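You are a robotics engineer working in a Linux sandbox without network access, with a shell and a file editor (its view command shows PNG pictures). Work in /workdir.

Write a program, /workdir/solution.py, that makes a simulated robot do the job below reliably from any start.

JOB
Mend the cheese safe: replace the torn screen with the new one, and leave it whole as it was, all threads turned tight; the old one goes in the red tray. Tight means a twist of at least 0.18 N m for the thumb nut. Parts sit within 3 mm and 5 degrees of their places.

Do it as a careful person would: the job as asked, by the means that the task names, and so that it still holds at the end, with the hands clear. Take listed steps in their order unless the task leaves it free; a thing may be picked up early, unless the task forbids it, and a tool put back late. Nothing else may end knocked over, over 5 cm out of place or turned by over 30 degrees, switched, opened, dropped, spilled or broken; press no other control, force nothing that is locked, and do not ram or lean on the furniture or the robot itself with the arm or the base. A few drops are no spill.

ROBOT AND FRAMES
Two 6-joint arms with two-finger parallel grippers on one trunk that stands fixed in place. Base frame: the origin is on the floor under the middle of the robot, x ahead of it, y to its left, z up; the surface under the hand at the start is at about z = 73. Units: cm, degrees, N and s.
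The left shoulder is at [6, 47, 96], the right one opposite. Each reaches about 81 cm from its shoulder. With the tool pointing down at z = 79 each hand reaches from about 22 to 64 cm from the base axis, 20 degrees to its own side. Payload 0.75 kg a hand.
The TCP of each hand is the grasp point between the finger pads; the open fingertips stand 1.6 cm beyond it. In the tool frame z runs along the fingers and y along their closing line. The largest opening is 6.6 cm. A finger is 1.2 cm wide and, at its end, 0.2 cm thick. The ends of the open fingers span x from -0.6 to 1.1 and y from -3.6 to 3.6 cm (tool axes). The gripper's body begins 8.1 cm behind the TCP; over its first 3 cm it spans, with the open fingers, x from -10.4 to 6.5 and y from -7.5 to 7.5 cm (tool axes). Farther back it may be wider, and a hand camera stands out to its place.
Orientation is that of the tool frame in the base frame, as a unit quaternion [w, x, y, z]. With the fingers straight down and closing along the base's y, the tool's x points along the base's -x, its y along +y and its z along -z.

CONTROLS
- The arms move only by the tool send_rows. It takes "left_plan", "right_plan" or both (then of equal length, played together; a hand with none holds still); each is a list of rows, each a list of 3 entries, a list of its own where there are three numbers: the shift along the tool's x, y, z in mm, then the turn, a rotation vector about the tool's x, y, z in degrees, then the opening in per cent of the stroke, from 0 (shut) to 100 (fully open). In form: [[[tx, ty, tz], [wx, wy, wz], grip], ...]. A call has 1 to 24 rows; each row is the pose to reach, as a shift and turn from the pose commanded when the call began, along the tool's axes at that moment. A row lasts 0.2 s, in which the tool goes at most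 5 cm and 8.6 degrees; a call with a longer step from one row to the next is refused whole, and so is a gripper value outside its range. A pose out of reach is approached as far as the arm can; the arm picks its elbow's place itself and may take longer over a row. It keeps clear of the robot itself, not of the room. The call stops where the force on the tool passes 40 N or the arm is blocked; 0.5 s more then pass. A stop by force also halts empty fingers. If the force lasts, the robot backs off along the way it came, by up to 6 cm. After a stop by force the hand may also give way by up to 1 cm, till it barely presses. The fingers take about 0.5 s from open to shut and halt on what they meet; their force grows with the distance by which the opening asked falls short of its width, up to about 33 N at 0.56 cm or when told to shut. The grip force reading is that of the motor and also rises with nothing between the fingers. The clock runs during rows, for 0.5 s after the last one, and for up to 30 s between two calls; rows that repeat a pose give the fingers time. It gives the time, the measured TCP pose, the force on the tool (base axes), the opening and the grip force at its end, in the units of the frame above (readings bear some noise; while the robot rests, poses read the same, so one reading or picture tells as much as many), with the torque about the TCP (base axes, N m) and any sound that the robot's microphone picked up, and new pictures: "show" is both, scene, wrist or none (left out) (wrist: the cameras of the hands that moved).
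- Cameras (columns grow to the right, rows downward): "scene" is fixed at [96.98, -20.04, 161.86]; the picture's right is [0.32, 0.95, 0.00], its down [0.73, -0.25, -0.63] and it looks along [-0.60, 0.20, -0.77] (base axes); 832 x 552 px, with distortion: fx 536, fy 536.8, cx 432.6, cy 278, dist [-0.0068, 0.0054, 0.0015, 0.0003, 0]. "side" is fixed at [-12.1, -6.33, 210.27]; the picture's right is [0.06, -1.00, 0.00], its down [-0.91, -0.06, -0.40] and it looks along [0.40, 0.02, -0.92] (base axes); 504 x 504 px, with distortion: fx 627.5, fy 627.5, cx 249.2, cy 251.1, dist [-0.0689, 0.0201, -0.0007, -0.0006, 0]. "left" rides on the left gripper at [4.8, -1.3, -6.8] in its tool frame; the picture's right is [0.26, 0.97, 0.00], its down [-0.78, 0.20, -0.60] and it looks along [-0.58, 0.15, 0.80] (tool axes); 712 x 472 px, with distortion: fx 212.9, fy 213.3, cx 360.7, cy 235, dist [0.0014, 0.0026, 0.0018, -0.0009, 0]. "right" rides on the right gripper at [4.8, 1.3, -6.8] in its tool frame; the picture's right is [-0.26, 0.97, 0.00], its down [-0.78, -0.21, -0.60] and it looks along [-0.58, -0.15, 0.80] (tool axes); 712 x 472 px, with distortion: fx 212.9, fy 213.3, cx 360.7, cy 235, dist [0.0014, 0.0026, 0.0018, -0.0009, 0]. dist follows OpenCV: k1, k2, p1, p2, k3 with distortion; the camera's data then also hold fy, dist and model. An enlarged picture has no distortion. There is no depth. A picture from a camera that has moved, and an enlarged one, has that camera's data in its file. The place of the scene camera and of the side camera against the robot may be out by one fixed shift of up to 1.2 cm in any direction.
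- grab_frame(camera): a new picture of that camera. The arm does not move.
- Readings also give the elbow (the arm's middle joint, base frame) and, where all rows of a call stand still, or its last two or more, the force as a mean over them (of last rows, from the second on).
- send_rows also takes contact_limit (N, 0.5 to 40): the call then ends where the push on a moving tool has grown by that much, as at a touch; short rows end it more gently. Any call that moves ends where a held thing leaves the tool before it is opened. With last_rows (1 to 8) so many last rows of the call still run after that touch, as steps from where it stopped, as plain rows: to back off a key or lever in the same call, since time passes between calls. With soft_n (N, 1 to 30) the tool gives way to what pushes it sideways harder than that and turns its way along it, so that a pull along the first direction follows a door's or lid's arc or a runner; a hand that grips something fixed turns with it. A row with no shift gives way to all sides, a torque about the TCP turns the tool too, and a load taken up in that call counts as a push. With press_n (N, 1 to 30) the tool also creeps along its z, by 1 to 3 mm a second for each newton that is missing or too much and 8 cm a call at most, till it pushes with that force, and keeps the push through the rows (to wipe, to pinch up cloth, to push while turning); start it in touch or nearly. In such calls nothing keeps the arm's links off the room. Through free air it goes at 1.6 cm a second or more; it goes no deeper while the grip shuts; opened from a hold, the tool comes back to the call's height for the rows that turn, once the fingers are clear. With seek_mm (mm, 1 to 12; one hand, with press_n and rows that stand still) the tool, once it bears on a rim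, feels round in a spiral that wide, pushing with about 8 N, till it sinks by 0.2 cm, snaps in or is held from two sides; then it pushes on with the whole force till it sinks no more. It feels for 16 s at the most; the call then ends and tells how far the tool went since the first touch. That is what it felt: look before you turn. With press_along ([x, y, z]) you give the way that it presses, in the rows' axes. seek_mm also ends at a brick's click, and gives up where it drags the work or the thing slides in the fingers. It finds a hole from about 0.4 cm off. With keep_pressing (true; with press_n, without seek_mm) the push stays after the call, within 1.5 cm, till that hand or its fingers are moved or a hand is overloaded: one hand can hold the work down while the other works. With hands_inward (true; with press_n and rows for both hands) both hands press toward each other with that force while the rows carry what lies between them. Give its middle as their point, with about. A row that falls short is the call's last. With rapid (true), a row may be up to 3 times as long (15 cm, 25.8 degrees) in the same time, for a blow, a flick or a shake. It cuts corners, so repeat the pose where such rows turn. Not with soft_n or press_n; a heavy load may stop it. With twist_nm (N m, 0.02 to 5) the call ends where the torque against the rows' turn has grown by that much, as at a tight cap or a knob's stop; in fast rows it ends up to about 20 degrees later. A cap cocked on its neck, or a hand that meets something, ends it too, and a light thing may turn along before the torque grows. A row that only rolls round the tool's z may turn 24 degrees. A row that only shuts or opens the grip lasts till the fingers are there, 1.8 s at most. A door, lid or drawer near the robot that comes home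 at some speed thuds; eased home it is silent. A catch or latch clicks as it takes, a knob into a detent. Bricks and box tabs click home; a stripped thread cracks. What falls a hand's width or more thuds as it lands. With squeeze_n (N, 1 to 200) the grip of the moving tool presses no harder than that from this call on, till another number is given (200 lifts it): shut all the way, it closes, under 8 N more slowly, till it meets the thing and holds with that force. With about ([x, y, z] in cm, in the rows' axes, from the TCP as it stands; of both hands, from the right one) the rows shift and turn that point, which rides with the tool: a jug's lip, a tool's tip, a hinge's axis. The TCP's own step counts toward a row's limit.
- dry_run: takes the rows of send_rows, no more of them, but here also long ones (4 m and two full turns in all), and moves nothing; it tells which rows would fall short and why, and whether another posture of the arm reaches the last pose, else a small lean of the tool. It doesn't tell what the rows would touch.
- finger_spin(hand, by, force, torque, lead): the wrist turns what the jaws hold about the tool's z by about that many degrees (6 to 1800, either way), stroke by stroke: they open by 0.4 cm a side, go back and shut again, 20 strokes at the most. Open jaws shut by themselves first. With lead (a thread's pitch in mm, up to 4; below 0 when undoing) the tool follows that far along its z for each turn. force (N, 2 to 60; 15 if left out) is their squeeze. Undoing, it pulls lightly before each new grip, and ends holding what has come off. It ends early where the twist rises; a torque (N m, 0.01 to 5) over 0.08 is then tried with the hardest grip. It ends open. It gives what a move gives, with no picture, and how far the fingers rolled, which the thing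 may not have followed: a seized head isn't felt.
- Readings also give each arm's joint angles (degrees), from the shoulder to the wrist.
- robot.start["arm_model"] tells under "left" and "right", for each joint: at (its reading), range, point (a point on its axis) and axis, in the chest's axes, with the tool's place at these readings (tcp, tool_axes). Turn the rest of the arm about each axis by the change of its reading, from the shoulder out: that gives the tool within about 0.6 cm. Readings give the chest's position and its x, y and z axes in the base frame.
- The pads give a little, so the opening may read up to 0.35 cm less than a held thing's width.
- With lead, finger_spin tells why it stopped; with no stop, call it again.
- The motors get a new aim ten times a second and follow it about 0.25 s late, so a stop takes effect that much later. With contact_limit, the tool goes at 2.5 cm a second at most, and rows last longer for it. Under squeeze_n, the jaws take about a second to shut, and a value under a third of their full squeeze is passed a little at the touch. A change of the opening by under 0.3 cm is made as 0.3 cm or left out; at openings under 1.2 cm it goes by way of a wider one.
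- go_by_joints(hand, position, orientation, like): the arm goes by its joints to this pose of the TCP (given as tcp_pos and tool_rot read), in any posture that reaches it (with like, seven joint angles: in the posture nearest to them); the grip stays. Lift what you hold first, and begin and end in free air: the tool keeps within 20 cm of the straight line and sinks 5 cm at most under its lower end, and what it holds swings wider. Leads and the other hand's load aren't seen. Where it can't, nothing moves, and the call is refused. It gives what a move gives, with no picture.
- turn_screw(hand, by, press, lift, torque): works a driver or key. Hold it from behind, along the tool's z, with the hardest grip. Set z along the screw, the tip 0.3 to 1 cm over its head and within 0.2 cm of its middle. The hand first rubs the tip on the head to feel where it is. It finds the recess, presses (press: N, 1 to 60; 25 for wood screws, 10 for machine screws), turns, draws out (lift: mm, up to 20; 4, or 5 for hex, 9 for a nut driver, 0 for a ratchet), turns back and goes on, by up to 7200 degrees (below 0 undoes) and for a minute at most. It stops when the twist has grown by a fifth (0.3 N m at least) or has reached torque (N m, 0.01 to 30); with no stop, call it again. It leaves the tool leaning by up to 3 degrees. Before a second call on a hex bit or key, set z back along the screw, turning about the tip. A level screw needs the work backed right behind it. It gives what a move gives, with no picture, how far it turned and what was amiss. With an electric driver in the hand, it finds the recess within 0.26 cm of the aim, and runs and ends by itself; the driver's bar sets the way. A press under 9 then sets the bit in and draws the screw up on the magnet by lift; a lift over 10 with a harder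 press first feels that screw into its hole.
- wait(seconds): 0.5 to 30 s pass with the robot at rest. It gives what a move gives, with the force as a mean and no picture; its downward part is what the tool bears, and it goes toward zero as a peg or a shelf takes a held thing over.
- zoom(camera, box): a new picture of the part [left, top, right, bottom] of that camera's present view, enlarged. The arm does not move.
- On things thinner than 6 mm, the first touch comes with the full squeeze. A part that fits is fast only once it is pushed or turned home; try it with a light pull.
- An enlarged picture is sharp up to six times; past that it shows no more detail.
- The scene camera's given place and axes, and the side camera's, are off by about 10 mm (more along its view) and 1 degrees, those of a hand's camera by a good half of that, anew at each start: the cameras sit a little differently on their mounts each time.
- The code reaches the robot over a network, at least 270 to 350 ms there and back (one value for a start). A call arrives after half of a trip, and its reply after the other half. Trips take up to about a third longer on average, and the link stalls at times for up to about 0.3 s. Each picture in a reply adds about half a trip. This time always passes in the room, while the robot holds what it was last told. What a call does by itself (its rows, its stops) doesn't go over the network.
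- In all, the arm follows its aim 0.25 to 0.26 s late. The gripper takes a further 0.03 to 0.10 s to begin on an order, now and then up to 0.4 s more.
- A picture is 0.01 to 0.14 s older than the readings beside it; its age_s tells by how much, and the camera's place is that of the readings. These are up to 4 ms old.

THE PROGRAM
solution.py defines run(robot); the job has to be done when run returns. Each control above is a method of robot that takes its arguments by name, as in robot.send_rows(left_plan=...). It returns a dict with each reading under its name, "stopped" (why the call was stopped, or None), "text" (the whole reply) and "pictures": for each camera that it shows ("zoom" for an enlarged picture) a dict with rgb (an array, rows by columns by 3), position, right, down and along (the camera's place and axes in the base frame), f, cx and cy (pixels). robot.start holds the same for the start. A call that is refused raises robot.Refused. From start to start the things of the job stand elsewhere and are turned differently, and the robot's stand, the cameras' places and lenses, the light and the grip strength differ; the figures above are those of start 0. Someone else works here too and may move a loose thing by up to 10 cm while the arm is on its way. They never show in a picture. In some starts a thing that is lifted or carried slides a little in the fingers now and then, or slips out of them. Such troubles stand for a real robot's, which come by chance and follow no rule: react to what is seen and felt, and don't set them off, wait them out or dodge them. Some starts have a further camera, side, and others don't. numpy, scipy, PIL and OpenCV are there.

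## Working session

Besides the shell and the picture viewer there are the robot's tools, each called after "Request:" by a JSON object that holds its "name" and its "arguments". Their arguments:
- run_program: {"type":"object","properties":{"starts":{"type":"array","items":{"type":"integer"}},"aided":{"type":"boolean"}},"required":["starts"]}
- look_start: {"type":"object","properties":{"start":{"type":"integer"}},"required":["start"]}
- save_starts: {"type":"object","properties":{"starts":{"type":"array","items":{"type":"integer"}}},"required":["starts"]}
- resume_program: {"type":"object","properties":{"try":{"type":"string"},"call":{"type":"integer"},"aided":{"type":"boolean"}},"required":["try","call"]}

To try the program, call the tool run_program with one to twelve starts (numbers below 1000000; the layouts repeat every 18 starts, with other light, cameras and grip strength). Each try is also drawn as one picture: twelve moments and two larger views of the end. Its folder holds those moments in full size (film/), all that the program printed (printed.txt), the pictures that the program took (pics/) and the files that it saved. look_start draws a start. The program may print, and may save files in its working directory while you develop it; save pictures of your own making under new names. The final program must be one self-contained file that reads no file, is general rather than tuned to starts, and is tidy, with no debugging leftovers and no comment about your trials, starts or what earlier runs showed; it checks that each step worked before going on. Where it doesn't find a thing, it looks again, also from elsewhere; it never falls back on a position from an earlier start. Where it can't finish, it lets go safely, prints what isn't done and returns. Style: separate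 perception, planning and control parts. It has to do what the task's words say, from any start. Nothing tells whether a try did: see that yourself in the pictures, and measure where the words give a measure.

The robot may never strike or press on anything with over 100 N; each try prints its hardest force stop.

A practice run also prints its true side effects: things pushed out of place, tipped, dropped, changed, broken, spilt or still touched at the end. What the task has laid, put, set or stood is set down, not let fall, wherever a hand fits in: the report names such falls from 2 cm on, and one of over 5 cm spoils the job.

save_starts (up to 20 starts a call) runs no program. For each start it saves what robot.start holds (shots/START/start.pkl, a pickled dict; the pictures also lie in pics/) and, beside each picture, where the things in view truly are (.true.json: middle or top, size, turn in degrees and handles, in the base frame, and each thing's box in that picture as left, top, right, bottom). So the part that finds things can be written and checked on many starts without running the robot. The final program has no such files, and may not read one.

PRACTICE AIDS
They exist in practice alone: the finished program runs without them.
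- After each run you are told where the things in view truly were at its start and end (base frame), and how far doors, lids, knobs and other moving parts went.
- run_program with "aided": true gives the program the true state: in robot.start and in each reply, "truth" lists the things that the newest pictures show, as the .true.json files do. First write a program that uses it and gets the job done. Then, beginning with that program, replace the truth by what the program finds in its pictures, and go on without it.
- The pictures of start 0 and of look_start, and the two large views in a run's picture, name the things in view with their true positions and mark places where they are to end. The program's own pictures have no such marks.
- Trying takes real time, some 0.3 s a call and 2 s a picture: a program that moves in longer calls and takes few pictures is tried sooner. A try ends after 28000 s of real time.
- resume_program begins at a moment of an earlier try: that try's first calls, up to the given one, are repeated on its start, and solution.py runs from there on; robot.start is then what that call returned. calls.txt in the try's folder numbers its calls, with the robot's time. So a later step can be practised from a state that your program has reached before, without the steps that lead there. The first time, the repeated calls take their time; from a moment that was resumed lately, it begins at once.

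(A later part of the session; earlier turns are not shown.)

```bash
cd /workdir; cat src/c_picture.py src/d_world.py
```

```text
# ======================================================================== perception: pictures

def is_blue(rgb):
    r, g, b = np.moveaxis(rgb, -1, 0)
    return (b > 1.35 * r + 8) & (b > 1.08 * g) & (b > 40)


def is_brass(rgb):
    r, g, b = np.moveaxis(rgb, -1, 0)
    return (r > 1.2 * b + 10) & (g > 1.1 * b + 6) & (g > 0.45 * r) & (g < 1.08 * r) & (r > 25)


def is_red(rgb):
    r, g, b = np.moveaxis(rgb, -1, 0)
    return (r > 1.3 * g + 10) & (r > 1.25 * b + 10) & (g < 1.3 * b + 8) & (r > 55)


def is_wood(rgb):
    r, g, b = np.moveaxis(rgb, -1, 0)
    return (r > 1.08 * g) & (r > 1.25 * b) & (g > b) & (r > 45)


def is_white(rgb):
    top, low = rgb.max(-1), rgb.min(-1)
    return (top > 70) & (top - low < 0.27 * top)


def is_black(rgb):
    top, low = rgb.max(-1), rgb.min(-1)
    return (top < 75) & (top - low < 0.3 * top + 6)


COLOURS = {"blue": is_blue, "brass": is_brass, "red": is_red, "wood": is_wood, "white": is_white,
           "black": is_black}


class Picture:
    """A camera's picture with its lens and the pose that the robot gives for it."""

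    def __init__(self, camera, data, gain=1.0):
        self.camera = camera
        self.rgb = np.asarray(data["rgb"])
        self.smooth = cv2.GaussianBlur(self.rgb.astype(np.float32), (0, 0), 0.7) * np.float32(gain)
        self.size = np.array(self.rgb.shape[1::-1])
        self.focus = np.array([data["f"], data.get("fy", data["f"])], float)
        self.centre = np.array([data["cx"], data["cy"]], float)
        self.distortion = np.array(data.get("dist", np.zeros(5)), float)
        self.pose = frame(squared_up([data["right"], data["down"], data["along"]]), data["position"])

    def project(self, points):
        """Pixels of points given in the camera's frame."""
        depth = np.maximum(points[..., 2], 1e-3)
        x, y = points[..., 0] / depth, points[..., 1] / depth
        k1, k2, p1, p2 = self.distortion[:4]
        rr = np.minimum(x * x + y * y, 8.0)
        gain = 1 + rr * (k1 + rr * k2)
        flat = np.stack([x * gain + 2 * p1 * x * y + p2 * (rr + 2 * x * x),
                         y * gain + p1 * (rr + 2 * y * y) + 2 * p2 * x * y], -1)
        return flat * self.focus + self.centre

    def rays(self, pixels):
        lens = np.array([[self.focus[0], 0, self.centre[0]], [0, self.focus[1], self.centre[1]], [0, 0, 1]])
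        flat = cv2.undistortPoints(np.array(pixels, float).reshape(-1, 1, 2), lens, self.distortion)
        return np.c_[flat.reshape(-1, 2), np.ones(len(flat))]

    def inside(self, pixels, margin=4):
        return ((pixels > margin) & (pixels < self.size - 1 - margin)).all(-1)

    def colours(self, pixels):
        grid = np.clip(pixels, -1e4, 1e4).reshape(len(pixels), -1, 2).astype(np.float32)
        found = cv2.remap(self.smooth, grid[..., 0], grid[..., 1], cv2.INTER_LINEAR,
                          borderMode=cv2.BORDER_REPLICATE)
        return found.reshape(*pixels.shape[:-1], 3)


# ======================================================================== perception: fitting outlines

Outline = namedtuple("Outline", "points along inward length colour")
Fit = namedtuple("Fit", "pose information share count")
EDGE_BLUR = {"red": 0.1, "wood": 0.1, "brass": 0.035}  # for things with rounded or knurled edges


def hidden(solids, eye, points):
    """Which of the points are behind one of the solids."""
    behind = np.zeros(len(points), bool)
    for solid in solids:
        behind |= solid.hides(eye, points)
    return behind


def visible_outline(picture, solids, pose, screens):
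    """The sampled outline of a thing at `pose` in the camera's frame, as far as the picture can show it."""
    eye = inv(pose)[:3, 3]
    pieces = [solid.outline(eye, np.clip(4 * norm(solid.middle - eye) / picture.focus[0], 0.12, 0.5))
              for solid in solids if solid.colour]
    line = Outline(*(np.concatenate(column) for column in zip(*pieces)))
    points = apply(pose, line.points)
    keep = (points[:, 2] > 2) & picture.inside(picture.project(points)) & ~hidden(solids, eye, line.points)
    for other_pose, other_solids in screens:
        back = inv(other_pose)
        keep[keep] = ~hidden(other_solids, back[:3, 3], apply(back, points[keep]))
    return Outline(*(column[keep] for column in line))


def outward_normals(picture, pose, line):
    pixels = picture.project(apply(pose, line.points))
    along = picture.project(apply(pose, line.points + 0.01 * line.along)) - pixels
    normals = np.c_[along[:, 1], -along[:, 0]] / np.maximum(norm(along, axis=1), 1e-9)[:, None]
    inward = picture.project(apply(pose, line.points + 0.01 * line.inward)) - pixels
    return pixels, normals * np.where((inward * normals).sum(1) > 0, -1, 1)[:, None]


def paleness(rgb):
    return (rgb.min(-1) + 10) / (rgb.max(-1) + 10)


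def ends_patch(inner, outer, colours):
    """Whether a patch of the colour can end between each pair of inner and outer samples."""
    good = np.zeros(inner.shape[:-1], bool)
    for name in np.unique(colours):
        rows, test = colours == name, COLOURS[name]
        good[rows] = test(inner[rows])
        if name != "white":
            good[rows] &= ~test(outer[rows]) | (paleness(outer[rows]) > paleness(inner[rows]) + 0.15)
    return good


def find_edges(picture, pixels, normals, reach, colours):
    """Along each outward normal, the offsets of the strongest edges that end a patch of the colour."""
    steps = np.arange(-np.ceil(reach.max()) - 3, np.ceil(reach.max()) + 3.5)
    lines = pixels[:, None] + steps[None, :, None] * normals[:, None]
    across = np.c_[-normals[:, 1], normals[:, 0]][:, None]
    profile = sum(picture.colours(lines + k * across) for k in (-1.2, 0, 1.2)) / 3
    slope = norm(profile[:, 2:] - profile[:, :-2], axis=2) / 2
    before, middle, after = slope[:, 1:-3], slope[:, 2:-2], slope[:, 3:-1]
    good = (middle >= before) & (middle > after) & (middle > 2.0) & (abs(steps[3:-3]) <= reach[:, None])
    good &= ends_patch(profile[:, 1:-5], profile[:, 6:], colours)
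    bend = np.minimum(before - 2 * middle + after, -1e-6)
    offsets = steps[3:-3] + np.clip(0.5 * (before - after) / bend, -0.5, 0.5)
    strength = np.where(good, middle, 0)
    best = np.argsort(-strength, 1)[:, :3]
    strength = np.take_along_axis(strength, best, 1)
    return np.where(strength > 0.3 * strength[:, :1], np.take_along_axis(offsets, best, 1), 1e3)


def fit_outline(picture, solids, expected, doubt, screens=(), first=None):
    """Refine a thing's pose in the camera's frame by its outline.

    `doubt` is the covariance of `expected`; `screens` lists (pose, solids) of what may hide the thing;
    `first` is a better guess to begin from.
    """
    pose, prior, fit = expected if first is None else first, inv(doubt + 1e-8 * np.eye(6)), None
    for widest in (25, 10, 4, 3) if first is None else (8, 5, 3):
        line = visible_outline(picture, solids, pose, screens)
        if len(line.points) >= 8:
            pixels = picture.project(apply(pose, line.points))
            clear = ~is_black(picture.colours(pixels[:, None])[:, 0]) | (line.colour == "black")
            line = Outline(*(column[clear] for column in line))
        if len(line.points) < 8:
            return None
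        pixels, normals = outward_normals(picture, pose, line)

        def drift(trial):
            return ((picture.project(apply(trial, line.points)) - pixels) * normals).sum(1)

        slopes = np.stack([drift(pose @ nudge(step)) / 0.01 for step in 0.01 * np.eye(6)], 1)
        blur = np.array([EDGE_BLUR.get(colour, 0.02) for colour in line.colour])
        noise = np.hypot(0.3, blur * picture.focus[0] / apply(pose, line.points)[:, 2])
        spread = np.sqrt(np.einsum("ij,jk,ik->i", slopes, doubt, slopes))
        reach = np.minimum(2.5 * spread + 3 * noise + 1.5, widest * np.clip(noise / 0.6, 1, 2))
        edges = find_edges(picture, pixels, normals, reach, line.colour)
        for scale in (0.7, 0.5, 0.35, 0.25, 0.18, 0.18):
            misses = edges - drift(pose)[:, None]
            miss = misses[np.arange(len(misses)), abs(misses).argmin(1)]
            width = np.maximum(scale * reach, 2 * noise)
            weight = line.length / 2.0 / noise ** 2 / (1 + (miss / width) ** 2) ** 2
            information = slopes.T @ (slopes * weight[:, None])
            pull = slopes.T @ (weight * miss) - prior @ step_of(inv(expected) @ pose)
            pose = pose @ nudge(np.linalg.solve(information + prior, pull))
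        close = abs(miss) < 2.5 * noise
        fit = Fit(pose, information, close.mean(), int(close.sum()))
        TRACE(picture, pose, line, close)
    return fit


def rough_poses(picture, solids, expected, doubt, screens=(), count=5):
    """The likeliest few poses of a thing whose place is too uncertain for following its edges."""
    random = np.random.default_rng(0)
    values, vectors = np.linalg.eigh(doubt + 1e-8 * np.eye(6))
    root = vectors * np.sqrt(values)
    line = visible_outline(picture, solids, expected, screens)
    if len(line.points) < 8:
        return []
    share = np.zeros(len(line.points))
    for name in np.unique(line.colour):
        share[line.colour == name] = 1 / np.sqrt((line.colour == name).sum())
    chosen = random.choice(len(share), min(90, len(share)), replace=False, p=share / share.sum())
    line = Outline(*(column[chosen] for column in line))
    normals = outward_normals(picture, expected, line)[1][:, None]

    def scores(draws, gap):
        steps = draws @ root.T
        turns = Rotation.from_rotvec(np.radians(steps[:, 3:])).as_matrix()
        points = np.einsum("nij,pj->pni", turns, line.points) + steps[:, :3]
        pixels = picture.project(apply(expected, points))
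        inner, outer = picture.colours(pixels - gap * normals), picture.colours(pixels + gap * normals)
        tint = norm(inner / (inner.sum(-1, keepdims=True) + 30) - outer / (outer.sum(-1, keepdims=True) + 30),
                    axis=-1)
        good = ends_patch(inner, outer, line.colour) & picture.inside(pixels) & ~is_black(outer)
        return (good * np.minimum(tint / 0.03, 1)).mean(0) - 0.004 * (draws ** 2).sum(1)

    draws = 1.3 * random.standard_normal((5000, 6))
    for gap, scatter in ((5, 0.35), (4, 0.2), (3, 0.1)):
        best = draws[np.argsort(-scores(draws, gap))[:40]]
        draws = np.vstack([best, np.repeat(best, 30, 0) + scatter * random.standard_normal((1200, 6))])
    found = []
    for draw in draws[np.argsort(-scores(draws, 2))[:300]]:
        if len(found) < count and all(norm(draw - other) > 1.0 for other in found):
            found.append(draw)
    return [expected @ nudge(root @ draw) for draw in found]


# ======================================================================== perception: the world

class Belief:
    """A joint Gaussian over named groups of six numbers."""

    def __init__(self):
        self.mean, self.cov, self.slots = np.zeros(0), np.zeros((0, 0)), {}

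    def reset(self, name, spread):
        if name not in self.slots:
            self.slots[name] = np.arange(6) + len(self.mean)
            self.mean, self.cov = np.pad(self.mean, (0, 6)), np.pad(self.cov, (0, 6))
        self.fade(name, np.zeros(6), spread)

    def of(self, name):
        return self.mean[self.slots[name]]

    def spread(self, name):
        return np.sqrt(abs(self.cov.diagonal()[self.slots[name]]))

    def fade(self, name, keep, spread):
        """Keep a share of what is known of a group and let the rest go back to `spread` about zero."""
        at = self.slots[name]
        self.mean[at] *= keep
        self.cov[at] *= keep[:, None]
        self.cov[:, at] *= keep
        self.loosen(name, np.sqrt(1 - keep ** 2) * spread)

    def loosen(self, name, spread):
        at = self.slots[name]
        self.cov[at, at] += np.square(spread)

    def linearise(self, predict, names):
        """A predicted pose and how it is nudged by each number of the named groups."""
        pose = predict(self.mean)
        back, slopes = inv(pose), np.zeros((6, len(self.mean)))
        for index in np.concatenate([self.slots[name] for name in names]):
            if self.cov[index, index] > 0:
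                trial = self.mean.copy()
                trial[index] += 0.01
                slopes[:, index] = step_of(back @ predict(trial)) / 0.01
        return pose, slopes

    def measure(self, slopes, miss, noise):
        """Take in a measurement that missed its prediction by `miss`."""
        doubt = slopes @ self.cov @ slopes.T
        self.learn(slopes, doubt @ np.linalg.solve(doubt + np.diag(noise ** 2), miss), np.diag(noise ** -2))

    def learn(self, slopes, step, information):
        """Take in a fit that moved the predicted pose by `step`."""
        cross = self.cov @ slopes.T
        doubt = slopes @ cross
        self.mean = self.mean + cross @ np.linalg.solve(doubt + 1e-8 * np.eye(6), step)
        self.cov = self.cov - cross @ information @ inv(np.eye(6) + doubt @ information) @ cross.T
        self.cov = (self.cov + self.cov.T) / 2


Thing = namedtuple("Thing", "parent pose shape")


class World:
    """Where the hands, the cameras and the things truly are, as far as the pictures have shown.

    Each thing hangs from a parent at a nominal pose, with an unknown nudge. Each arm has unknown fixed
    offsets in its joints, and some play that changes as it moves.
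    """
    JOINT_OFFSETS = (1.3, 0.7, 0.7, 3.0, 1.0, 1.8)
    JOINT_PLAY = np.array([0.08, 0.1, 0.12, 0.2, 0.2, 0.2])

    def __init__(self, start):
        self.belief, self.things, self.gains = Belief(), {}, {}
        self.arms = {side: Kinematics(start, side) for side in ("left", "right")}
        self.joints = {side: arm.home for side, arm in self.arms.items()}
        self.openings = {side: start[side + "_opening"] for side in self.arms}
        self.put("table", None, shift(z=TABLE_HEIGHT), (0, 0, 0.4, 0, 0, 0), TABLE)
        for side in self.arms:
            self.belief.reset(side, self.JOINT_OFFSETS)
            self.belief.reset(side + " play", self.JOINT_PLAY)
        self.cameras = list(start["pictures"])
        for camera, data in start["pictures"].items():
            pose = Picture(camera, data).pose
            if camera in self.arms:
                self.put(camera + " camera", camera, inv(self.arms[camera].tool) @ pose,
                         (0.4, 0.4, 0.6, 0.3, 0.3, 0.3))
            else:
                self.put(camera + " camera", None, pose, (0.9, 0.9, 1.3, 0.8, 0.8, 0.8))

    def put(self, name, parent, pose, spread, shape=None):
        """Begin anew with a thing, at `pose` in its parent's frame."""
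        self.things[name] = Thing(parent, pose, shape or (self.shape(name) if name in self.things else NOTHING))
        self.belief.reset(name, spread)

    def attach(self, name, parent, spread):
        """Let a thing go along with another from now on."""
        self.put(name, parent, self.within(parent, name), spread)

    def forget(self, name):
        self.things.pop(name, None)

    def root(self, name):
        """What a thing rests on or in that itself stands on the table or is in a hand."""
        if name in self.arms or self.things[name].parent in ("table", *self.arms):
            return name
        return self.root(self.things[name].parent)

    def held(self, side):
        return [name for name, thing in self.things.items() if thing.parent == side and thing.shape.bulk]

    def reshape(self, name, shape):
        self.things[name] = self.things[name]._replace(shape=shape)

    def moved_to(self, side, joints):
        keep = np.exp(-abs(joints - self.joints[side]).max() / 25 - abs(joints - self.joints[side]) / 4)
        self.belief.fade(side + " play", keep, self.JOINT_PLAY)
        self.joints[side] = joints

    def offsets(self, side, state=None):
        state = self.belief.mean if state is None else state
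        return state[self.belief.slots[side]] + state[self.belief.slots[side + " play"]]

    def pose(self, name, state=None):
        if name is None:
            return np.eye(4)
        state = self.belief.mean if state is None else state
        if name in self.arms:
            return self.arms[name].forward(self.joints[name] + self.offsets(name, state))
        thing = self.things[name]
        return self.pose(thing.parent, state) @ thing.pose @ nudge(state[self.belief.slots[name]])

    def within(self, outer, name, state=None):
        """The pose of one thing in another's frame."""
        return inv(self.pose(outer, state)) @ self.pose(name, state)

    def groups(self, name):
        if name is None:
            return set()
        return {name, name + " play"} if name in self.arms else {name} | self.groups(self.things[name].parent)

    def expect(self, outer, name):
        """The pose of one thing in another's frame, its slopes and its covariance."""
        pose, slopes = self.belief.linearise(lambda state: self.within(outer, name, state),
                                             self.groups(outer) ^ self.groups(name))
        return pose, slopes, slopes @ self.belief.cov @ slopes.T

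    def shape(self, name):
        return hand(round(self.openings[name], 2)) if name in self.arms else self.things[name].shape

    def picture(self, camera, data):
        picture = Picture(camera, data, self.gains.get(camera, 1.0))
        if camera in self.arms:
            tool = picture.pose @ inv(self.things[camera + " camera"].pose)
            self.moved_to(camera, self.arms[camera].inverse(tool))
        return picture

    def balance(self, picture):
        """Set a camera's white balance by the white roof on the safe."""
        points = ring(2, ROOF_TOP) + ring(4, ROOF_TOP) + ring(6, ROOF_TOP, 8)
        pixels = picture.project(apply(self.within(picture.camera + " camera", "safe"), points))
        samples = picture.rgb[tuple(pixels[picture.inside(pixels)].round().astype(int).T[::-1])]
        samples = samples[samples.min(1) > 0.6 * np.percentile(samples.min(1), 90)] if len(samples) else samples
        if len(samples) >= 10:
            gain = self.gains[picture.camera] = 200 / np.median(samples, 0)
            picture.smooth = cv2.GaussianBlur(picture.rgb.astype(np.float32), (0, 0), 0.7) * np.float32(gain)

    def observe(self, picture, name, least=0.5, search=False):
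        """Look for a thing where it is expected and learn from it. Returns the fit, or None if not seen."""
        camera, solids = picture.camera + " camera", self.shape(name).solids
        expected, slopes, doubt = self.expect(camera, name)
        screens = [(self.within(camera, other), self.shape(other).solids) for other in [*self.things, *self.arms]
                   if other != name and self.shape(other).solids and not (search and self.root(other) == name)]
        guesses = [None] + (rough_poses(picture, solids, expected, doubt, screens) if search else [])
        fits = [fit_outline(picture, solids, expected, doubt, screens, guess) for guess in guesses]
        fit = max(filter(None, fits), key=lambda fit: fit.share * fit.count, default=None)
        if fit:
            step = step_of(inv(expected) @ fit.pose)
            surprise = step @ np.linalg.solve(doubt + 1e-8 * np.eye(6), step)
            SEEN(picture, name, fit, step, surprise)
            if fit.share >= least and surprise < 60:
                self.belief.learn(slopes, step, fit.information)
                return fit
        return None
```

```bash
cd /workdir; cat dev/harness.py dev/core.py dev/v.py dev/ex.py dev/t24.py; cat solution.py; ls runs | tail -12; ls runs/023_start0 | head -30
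```

```text
"development only: logging, checkpoints, truth"
import core,time,os,pickle,copy,sys,traceback,re
from core import *
LOG=open('log.txt','a',buffering=1)
def log(*a): print(*a,file=LOG)
CUR={}
class Tap:
    "counts calls and keeps the newest truth"
    def __init__(s,robot):
        s._r=robot; s.start=robot.start; s.Refused=robot.Refused; s.n=0; s.truth=robot.start.get('truth'); s.t=robot.start.get('time_s',0); s.t0=time.time(); CUR['robot']=s
    def __getattr__(s,name):
        if name.startswith('_'): raise AttributeError(name)
        f=getattr(s._r,name)
        def call(**kw):
            s.n+=1; r=f(**kw)
            if r.get('truth'): s.truth=r['truth']
            s.t=r.get('time_s',s.t)
            for c in r.get('pictures') or {}: open('picidx.txt','a').write(f'{s.n} {c}\n')
            extra={k:v for k,v in r.items() if not k.startswith(('left','right','chest','stopped in')) and k not in('text','truth','pictures','time_s','arm_model','taken') and v and name!='zoom'}
            if extra: log(f'  !! call {s.n} {name}',extra)
            return r
        return call
    def __reduce__(s): return (type(None),())
    def tr(s,*names): return ' '.join(f"[{t['name']} {t.get('centre')} {t.get('yaw')} {t.get('tilt')}]" for t in s.truth or [] if t['name'] in names)
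last=[None]; SAVE=[True]
def _trace(*a): last[0]=a
def _seen(p,n,f,st,su):
    k=getattr(p,'k',None) or CUR['robot'].n; p.k=k
    log(f'     see {k} {p.camera} {n} {f.share:.2f} {f.count} {st} chi {su:.1f}')
    if SAVE[0]:
        a=last[0]; pts=a[2].points
        p.dbg=draw(p,apply(f.pose,pts),a[3],im=getattr(p,'dbg',None))
        cv2.imwrite(f'dbg_{k:04d}_{p.camera}.jpg',p.dbg[...,::-1])
def _note(*a):
    r=CUR['robot']
    if a[0] in('hover','ends') and r.truth and 'world' in CUR:
        W=CUR['world']; h=[n for sd in OTHER for n in W.held(sd)][0]; tn={'roof':'safe roof','new screen':'new screen'}.get(h,'thumb nut'); mid={'roof':2,'new screen':6.45}.get(h,.8)
        sf=get(r.truth,'cheese safe'); bel=apply(W.pose(h),(0,0,mid))-apply(W.pose('safe'),(0,0,8.8))
        if sf and get(r.truth,tn): a+=('visionerr',min((bel-(np.array(t['centre'])-sf[0]['centre']) for t in get(r.truth,tn)),key=norm))
    log(f'n{r.n} t{r.t}',*[round(float(x),2) if isinstance(x,float) else x for x in a])
core.TRACE=_trace; core.SEEN=_seen; core.NOTE=_note
def rep(A,tag=''):
    log(f"{tag} n{A.robot.n} t{A.robot.t} P{A.pose[:3,3]} F{A.reading('force')} Tq{A.reading('wrist_torque')} o{A.opening} g{A.reading('grip_force')} q{A.joints}")
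OPS=[None]; DEPTH=[0]
def _rec(cls,name):
    f=getattr(cls,name)
    def g(s,*a,**k):
        top=DEPTH[0]==0 and OPS[0] is not None and s in (CUR.get('world'),getattr(CUR.get('world'),'belief',None))
        DEPTH[0]+=1
        try: r=f(s,*a,**k)
        finally: DEPTH[0]-=1
        if top:
            R=CUR['robot']; b=a
            if name=='picture': r.k=R.n; b=(a[0],R.n)
            elif a and isinstance(a[0],Picture): b=(a[0].k,)+a[1:]
            P_(OPS[0]).dump((name,b,k,dict(CUR['world'].openings),R.n,R.truth if name=='picture' else None)); OPS[0].flush()
        return r
    setattr(cls,name,g)
for _n in 'put attach reshape forget moved_to picture balance observe'.split(): _rec(World,_n)
_rec(Belief,'loosen')
def record(job):
    CUR['world']=job.world; OPS[0]=open('ops.pkl','wb'); P_(OPS[0]).dump(job.world)
def replay(run,hook=None,last=1e9):
    f=open(f'/workdir/runs/{run}/ops.pkl','rb'); W=U_(f).load(); P=pics(run); got={}
    class R: n=0; t=0; truth=None
    CUR['robot']=R
    while True:
        try: name,a,k,W.openings,R.n,th=U_(f).load()
        except EOFError: return W
        if R.n>last: return W
        if name=='picture': R.truth=th; got={a[1]:W.picture(a[0],P[a[1]][1]()),**dict(list(got.items())[:5])}; got[a[1]].k=a[1]; r=got[a[1]]
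        elif name in('balance','observe'): r=getattr(W,name)(got[a[0]],*a[1:],**k)
        else: r=getattr(W.belief if name=='loosen' else W,name)(*a,**k)
        if hook: hook(W,R,name,a,r)
class P_(pickle.Pickler):
    def persistent_id(s,o):
        if isinstance(o,Shape):
            for k,v in vars(core).items():
                if v is o: return k
            for e in (None,0,1,2,3):
                if o.marks and (o is open_safe(e) or o is open_safe()): return f'open_safe({e})' if o is open_safe(e) else 'open_safe()'
class U_(pickle.Unpickler):
    def persistent_load(s,k): return eval(k,vars(core))
def ck(name,job):
    with open(f'ck_{name}.pkl','wb') as f: P_(f).dump((job.robot.n,job))
    log('ck',name,job.robot.n)
def load(path): return U_(open('/workdir/runs/'+path+'.pkl','rb')).load()
def unck(robot,path):
    robot.n,job=load(path); job.robot=robot
    for a in job.arms.values(): a.robot=robot
    record(job)
    return job
def state(job):
    W=job.world
    return ' '.join(f"[{n} {W.pose(n)[:3,3]} {heading(W.pose(n)[:3,0]):.0f}]" for n in W.things if W.shape(n).solids and 'stud' not in n)
def play(job,first=0,last=99):
    r=job.robot
    for k,(title,step,*args) in enumerate(job.steps()):
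        if not first<=k<=last: continue
        log(f'== {k} {title} n{r.n} t{r.t} real {time.time()-r.t0:.0f}'); ck(str(k),job)
        try: job.attempt(step,*args) if hasattr(job,'attempt') else step(*args)
        except Exception as e:
            log(traceback.format_exc()); print('FAILED',k,title,repr(e)); return False
        log('   believe',state(job))
        if r.truth: log('   truth',' '.join(f"[{t['name']} {t.get('centre')} {t.get('yaw')} {t.get('tilt')}]" for t in r.truth if t['name'] not in('fly screen','scrap tray')))
    log(f'== end n{r.n} t{r.t} real {time.time()-r.t0:.0f}'); ck('end',job); return True

def pics(run):
    "call number -> (camera, loader)"
    idx=[l.split() for l in open(f'/workdir/runs/{run}/picidx.txt')]; fs=sorted(glob.glob(f'/workdir/runs/{run}/pics/*.png'),key=lambda f:int(os.path.basename(f).split('_')[0]))[-len(idx):]
    return {int(n):(c,lambda f=f,c=c:loadpic(run,int(os.path.basename(f).split('_')[0]),c)) for (n,c),f in zip(idx,fs)}
def auto(robot,last=99):
    "a fresh try, or the checkpoint that matches a resumed one"
    r=Tap(robot); t=robot.start['time_s']
    if not t:
        job=Job(r); record(job); return play(job,0,last)
    best=None
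    for f in sorted(glob.glob('/workdir/runs/*/log.txt')):
        for l in open(f):
            m=re.match(r'== (\w+) .*n(\d+) t([\d.]+) real',l)
            if m and abs(float(m[3])-t)<1.5:
                path=f.split('/')[-2]+'/ck_'+m[1]
                try: j=load(path)[1]
                except Exception: continue
                if all(norm(j.arms[s].reading('tcp_pos')-robot.start[s+'_tcp_pos'])<.3 for s in OTHER): best=path,m[1]
    log('resume',best); job=unck(r,best[0]); return play(job,int(best[1]),last)
import glob,pickle,json,sys,os
TRACE=lambda *a:None
SEEN=lambda *a:None
NOTE=lambda *a:None
for _f in sorted(glob.glob('/workdir/src/[a-z]_*.py')): exec(compile(open(_f).read(),_f,'exec'),globals())
np.set_printoptions(precision=2,suppress=True,linewidth=200)
def get(th,n): return [t for t in th if t['name']==n]
def truth(s):
    th={}
    for f in glob.glob(f'/workdir/shots/{s}/pics/*.true.json'):
        for t in json.load(open(f))['things']:
            th[(t['name'],tuple(t.get('centre',t.get('top'))))]=t
    return list(th.values())
def safe_frame(t): return frame(rot_z(t['yaw']+90),[t['centre'][0],t['centre'][1],73])
def rpose(r,h):
    q=r[h+'_tool_rot']; return frame(Rotation.from_quat([q[1],q[2],q[3],q[0]]).as_matrix(),r[h+'_tcp_pos'])
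def draw(pic,pts,good=None,k=1,im=None):
    if im is None: im=cv2.resize(pic.rgb,None,fx=k,fy=k,interpolation=cv2.INTER_CUBIC)
    for j,p in enumerate(pic.project(pts)):
        if abs(p).max()<5000: cv2.circle(im,tuple(int(round(v*16)) for v in (p+.5)*k-.5),13,(0,255,0) if good is None or good[j] else (255,0,255),-1,cv2.LINE_AA,4)
    return im
def sheet(ims,cols,out='/tmp/m.png'):
    h=max(i.shape[0] for i in ims); w=max(i.shape[1] for i in ims); W=np.zeros((h*((len(ims)+cols-1)//cols),w*cols,3),np.uint8)
    for i,im in enumerate(ims): W[(i//cols)*h:(i//cols)*h+im.shape[0],(i%cols)*w:(i%cols)*w+im.shape[1]]=im
    cv2.imwrite(out,W[...,::-1])

def loadpic(run,n,cam):
    d=json.load(open(f'/workdir/runs/{run}/pics/{n:03d}_{cam}.json')); d['rgb']=cv2.imread(f'/workdir/runs/{run}/pics/{n:03d}_{cam}.png')[...,::-1].copy(); return d
"compact log: v.py RUN [from_step] [to_step] [-s]"
import sys,re,glob
a=[x for x in sys.argv[1:] if x[0]!='-']; lo=int(a[1]) if len(a)>1 else 0; hi=int(a[2]) if len(a)>2 else 99; k=lo
for f in sorted(glob.glob(f'/workdir/runs/{a[0]}/log.txt')):
    print('#####',f.split('/')[-2]); ns=0
    for l in open(f):
        if l.startswith('== ') and l.split()[1]!='end': k=int(l.split()[1]); ns=0
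        if not lo<=k<=hi or l.startswith('ck'): continue
        if l.startswith('     see') and '-s' not in sys.argv:
            m=re.search(r' (\d\.\d\d) (\d+) \[.*chi (\S+)',l)
            if float(m[1])>=.55 and float(m[3])<30 or '-q' in sys.argv: continue
        if l.startswith(('   believe','   truth')) and '-t' not in sys.argv: continue
        if ' stroke ' in l and '-k' not in sys.argv:
            ns+=1
            if ns>1: continue
        if l.startswith(('    ^','    ~')): continue
        l=re.sub(r'\s+',' ',l.rstrip()).replace('[ ','[').replace('/workdir/','')
        print(l[:400 if "-t" in sys.argv else 190])
from harness import *
def run(robot):
    job=unck(Tap(robot),'021_start10/ck_10'); self=job; world=self.world; nut='second nut'
    plan=self.begin_strokes(nut); arm, home = self.arms[plan.side], world.pose(nut)[:3, 3]
    first, last, yaw = plan.yaws[-1], plan.yaws[0], np.median(plan.yaws)
    for k in range(10):
        self.swing(nut, plan, yaw, first)
        if k==6: job.x=(plan,home); ck('late',job)
        try: self.stroke(nut, plan, first, last, home, 22,twist_nm=.1); yaw=last
        except Stopped as e:
            yaw=first+wrap(heading(-arm.pose[:3,0])-first+180)-180
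            rep(arm,f'STOP yaw {yaw:.1f} h {self.height(nut):.2f}')
            if self.height(nut)<.12: break
    self.swing(nut,plan,yaw,first); log('H',self.height(nut),job.robot.tr('cheese safe','thumb nut'))
    job.x=(plan,home); ck('seated',job)
    arm.shut(200); rep(arm,'shut'); y=first
    for k in range(16):
        y-=3
        arm.send(arm.commands_for([self.on_nut(nut,plan,y)])*2,free=False)
        self.look(plan.side); self.look('scene')
        log('Y',y-first,round(heading(-arm.pose[:3,0])-first,2),arm.reading('wrist_torque'),arm.reading('force'),arm.opening,job.robot.tr('cheese safe','thumb nut'))
    log(arm.reply['text'])
import sys,os; sys.path.insert(0,'/workdir/dev'); os.chdir('/tmp')
from harness import *
n,job=load('013_start1/ck_2'); world=job.world; self=job
world.put("roof", "safe", ROOF_SEAT, np.zeros(6), ROOF)
t=time.time(); print(self.plan.upright_hold(knob_grip, "roof", 3.6, self.roof_parking, self.NUTS),time.time()-t)
print(unturned(frame(rot([10,0,50]))), unturned(frame(rot([0,0,50]))), heading(pointing(30,20)[:,1])-90, self.plan.way_out('left'))
import sys; sys.path.insert(0,'/workdir/dev')
from harness import *
def run(robot):
    auto(robot)
020_start10
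021_start10
022_start10
023_start0
023_start1
023_start2
023_start3
023_start4
023_start5
023_start6
023_start7
023_start8
calls.txt
ck_0.pkl
ck_1.pkl
dbg_0008_left.jpg
dbg_0010_left.jpg
dbg_0012_left.jpg
dbg_0014_left.jpg
dbg_0016_left.jpg
dbg_0018_left.jpg
dbg_0020_left.jpg
dbg_0022_left.jpg
dbg_0024_left.jpg
dbg_0027_right.jpg
dbg_0029_right.jpg
dbg_0031_right.jpg
dbg_0033_right.jpg
dbg_0035_right.jpg
dbg_0037_right.jpg
dbg_0039_right.jpg
dbg_0041_side.jpg
dbg_0042_scene.jpg
dbg_0048_left.jpg
dbg_0050_left.jpg
dbg_0057_right.jpg
dbg_0059_right.jpg
dbg_0061_side.jpg
dbg_0062_scene.jpg
dbg_0074_left.jpg
dbg_0076_left.jpg
dbg_0083_right.jpg
```

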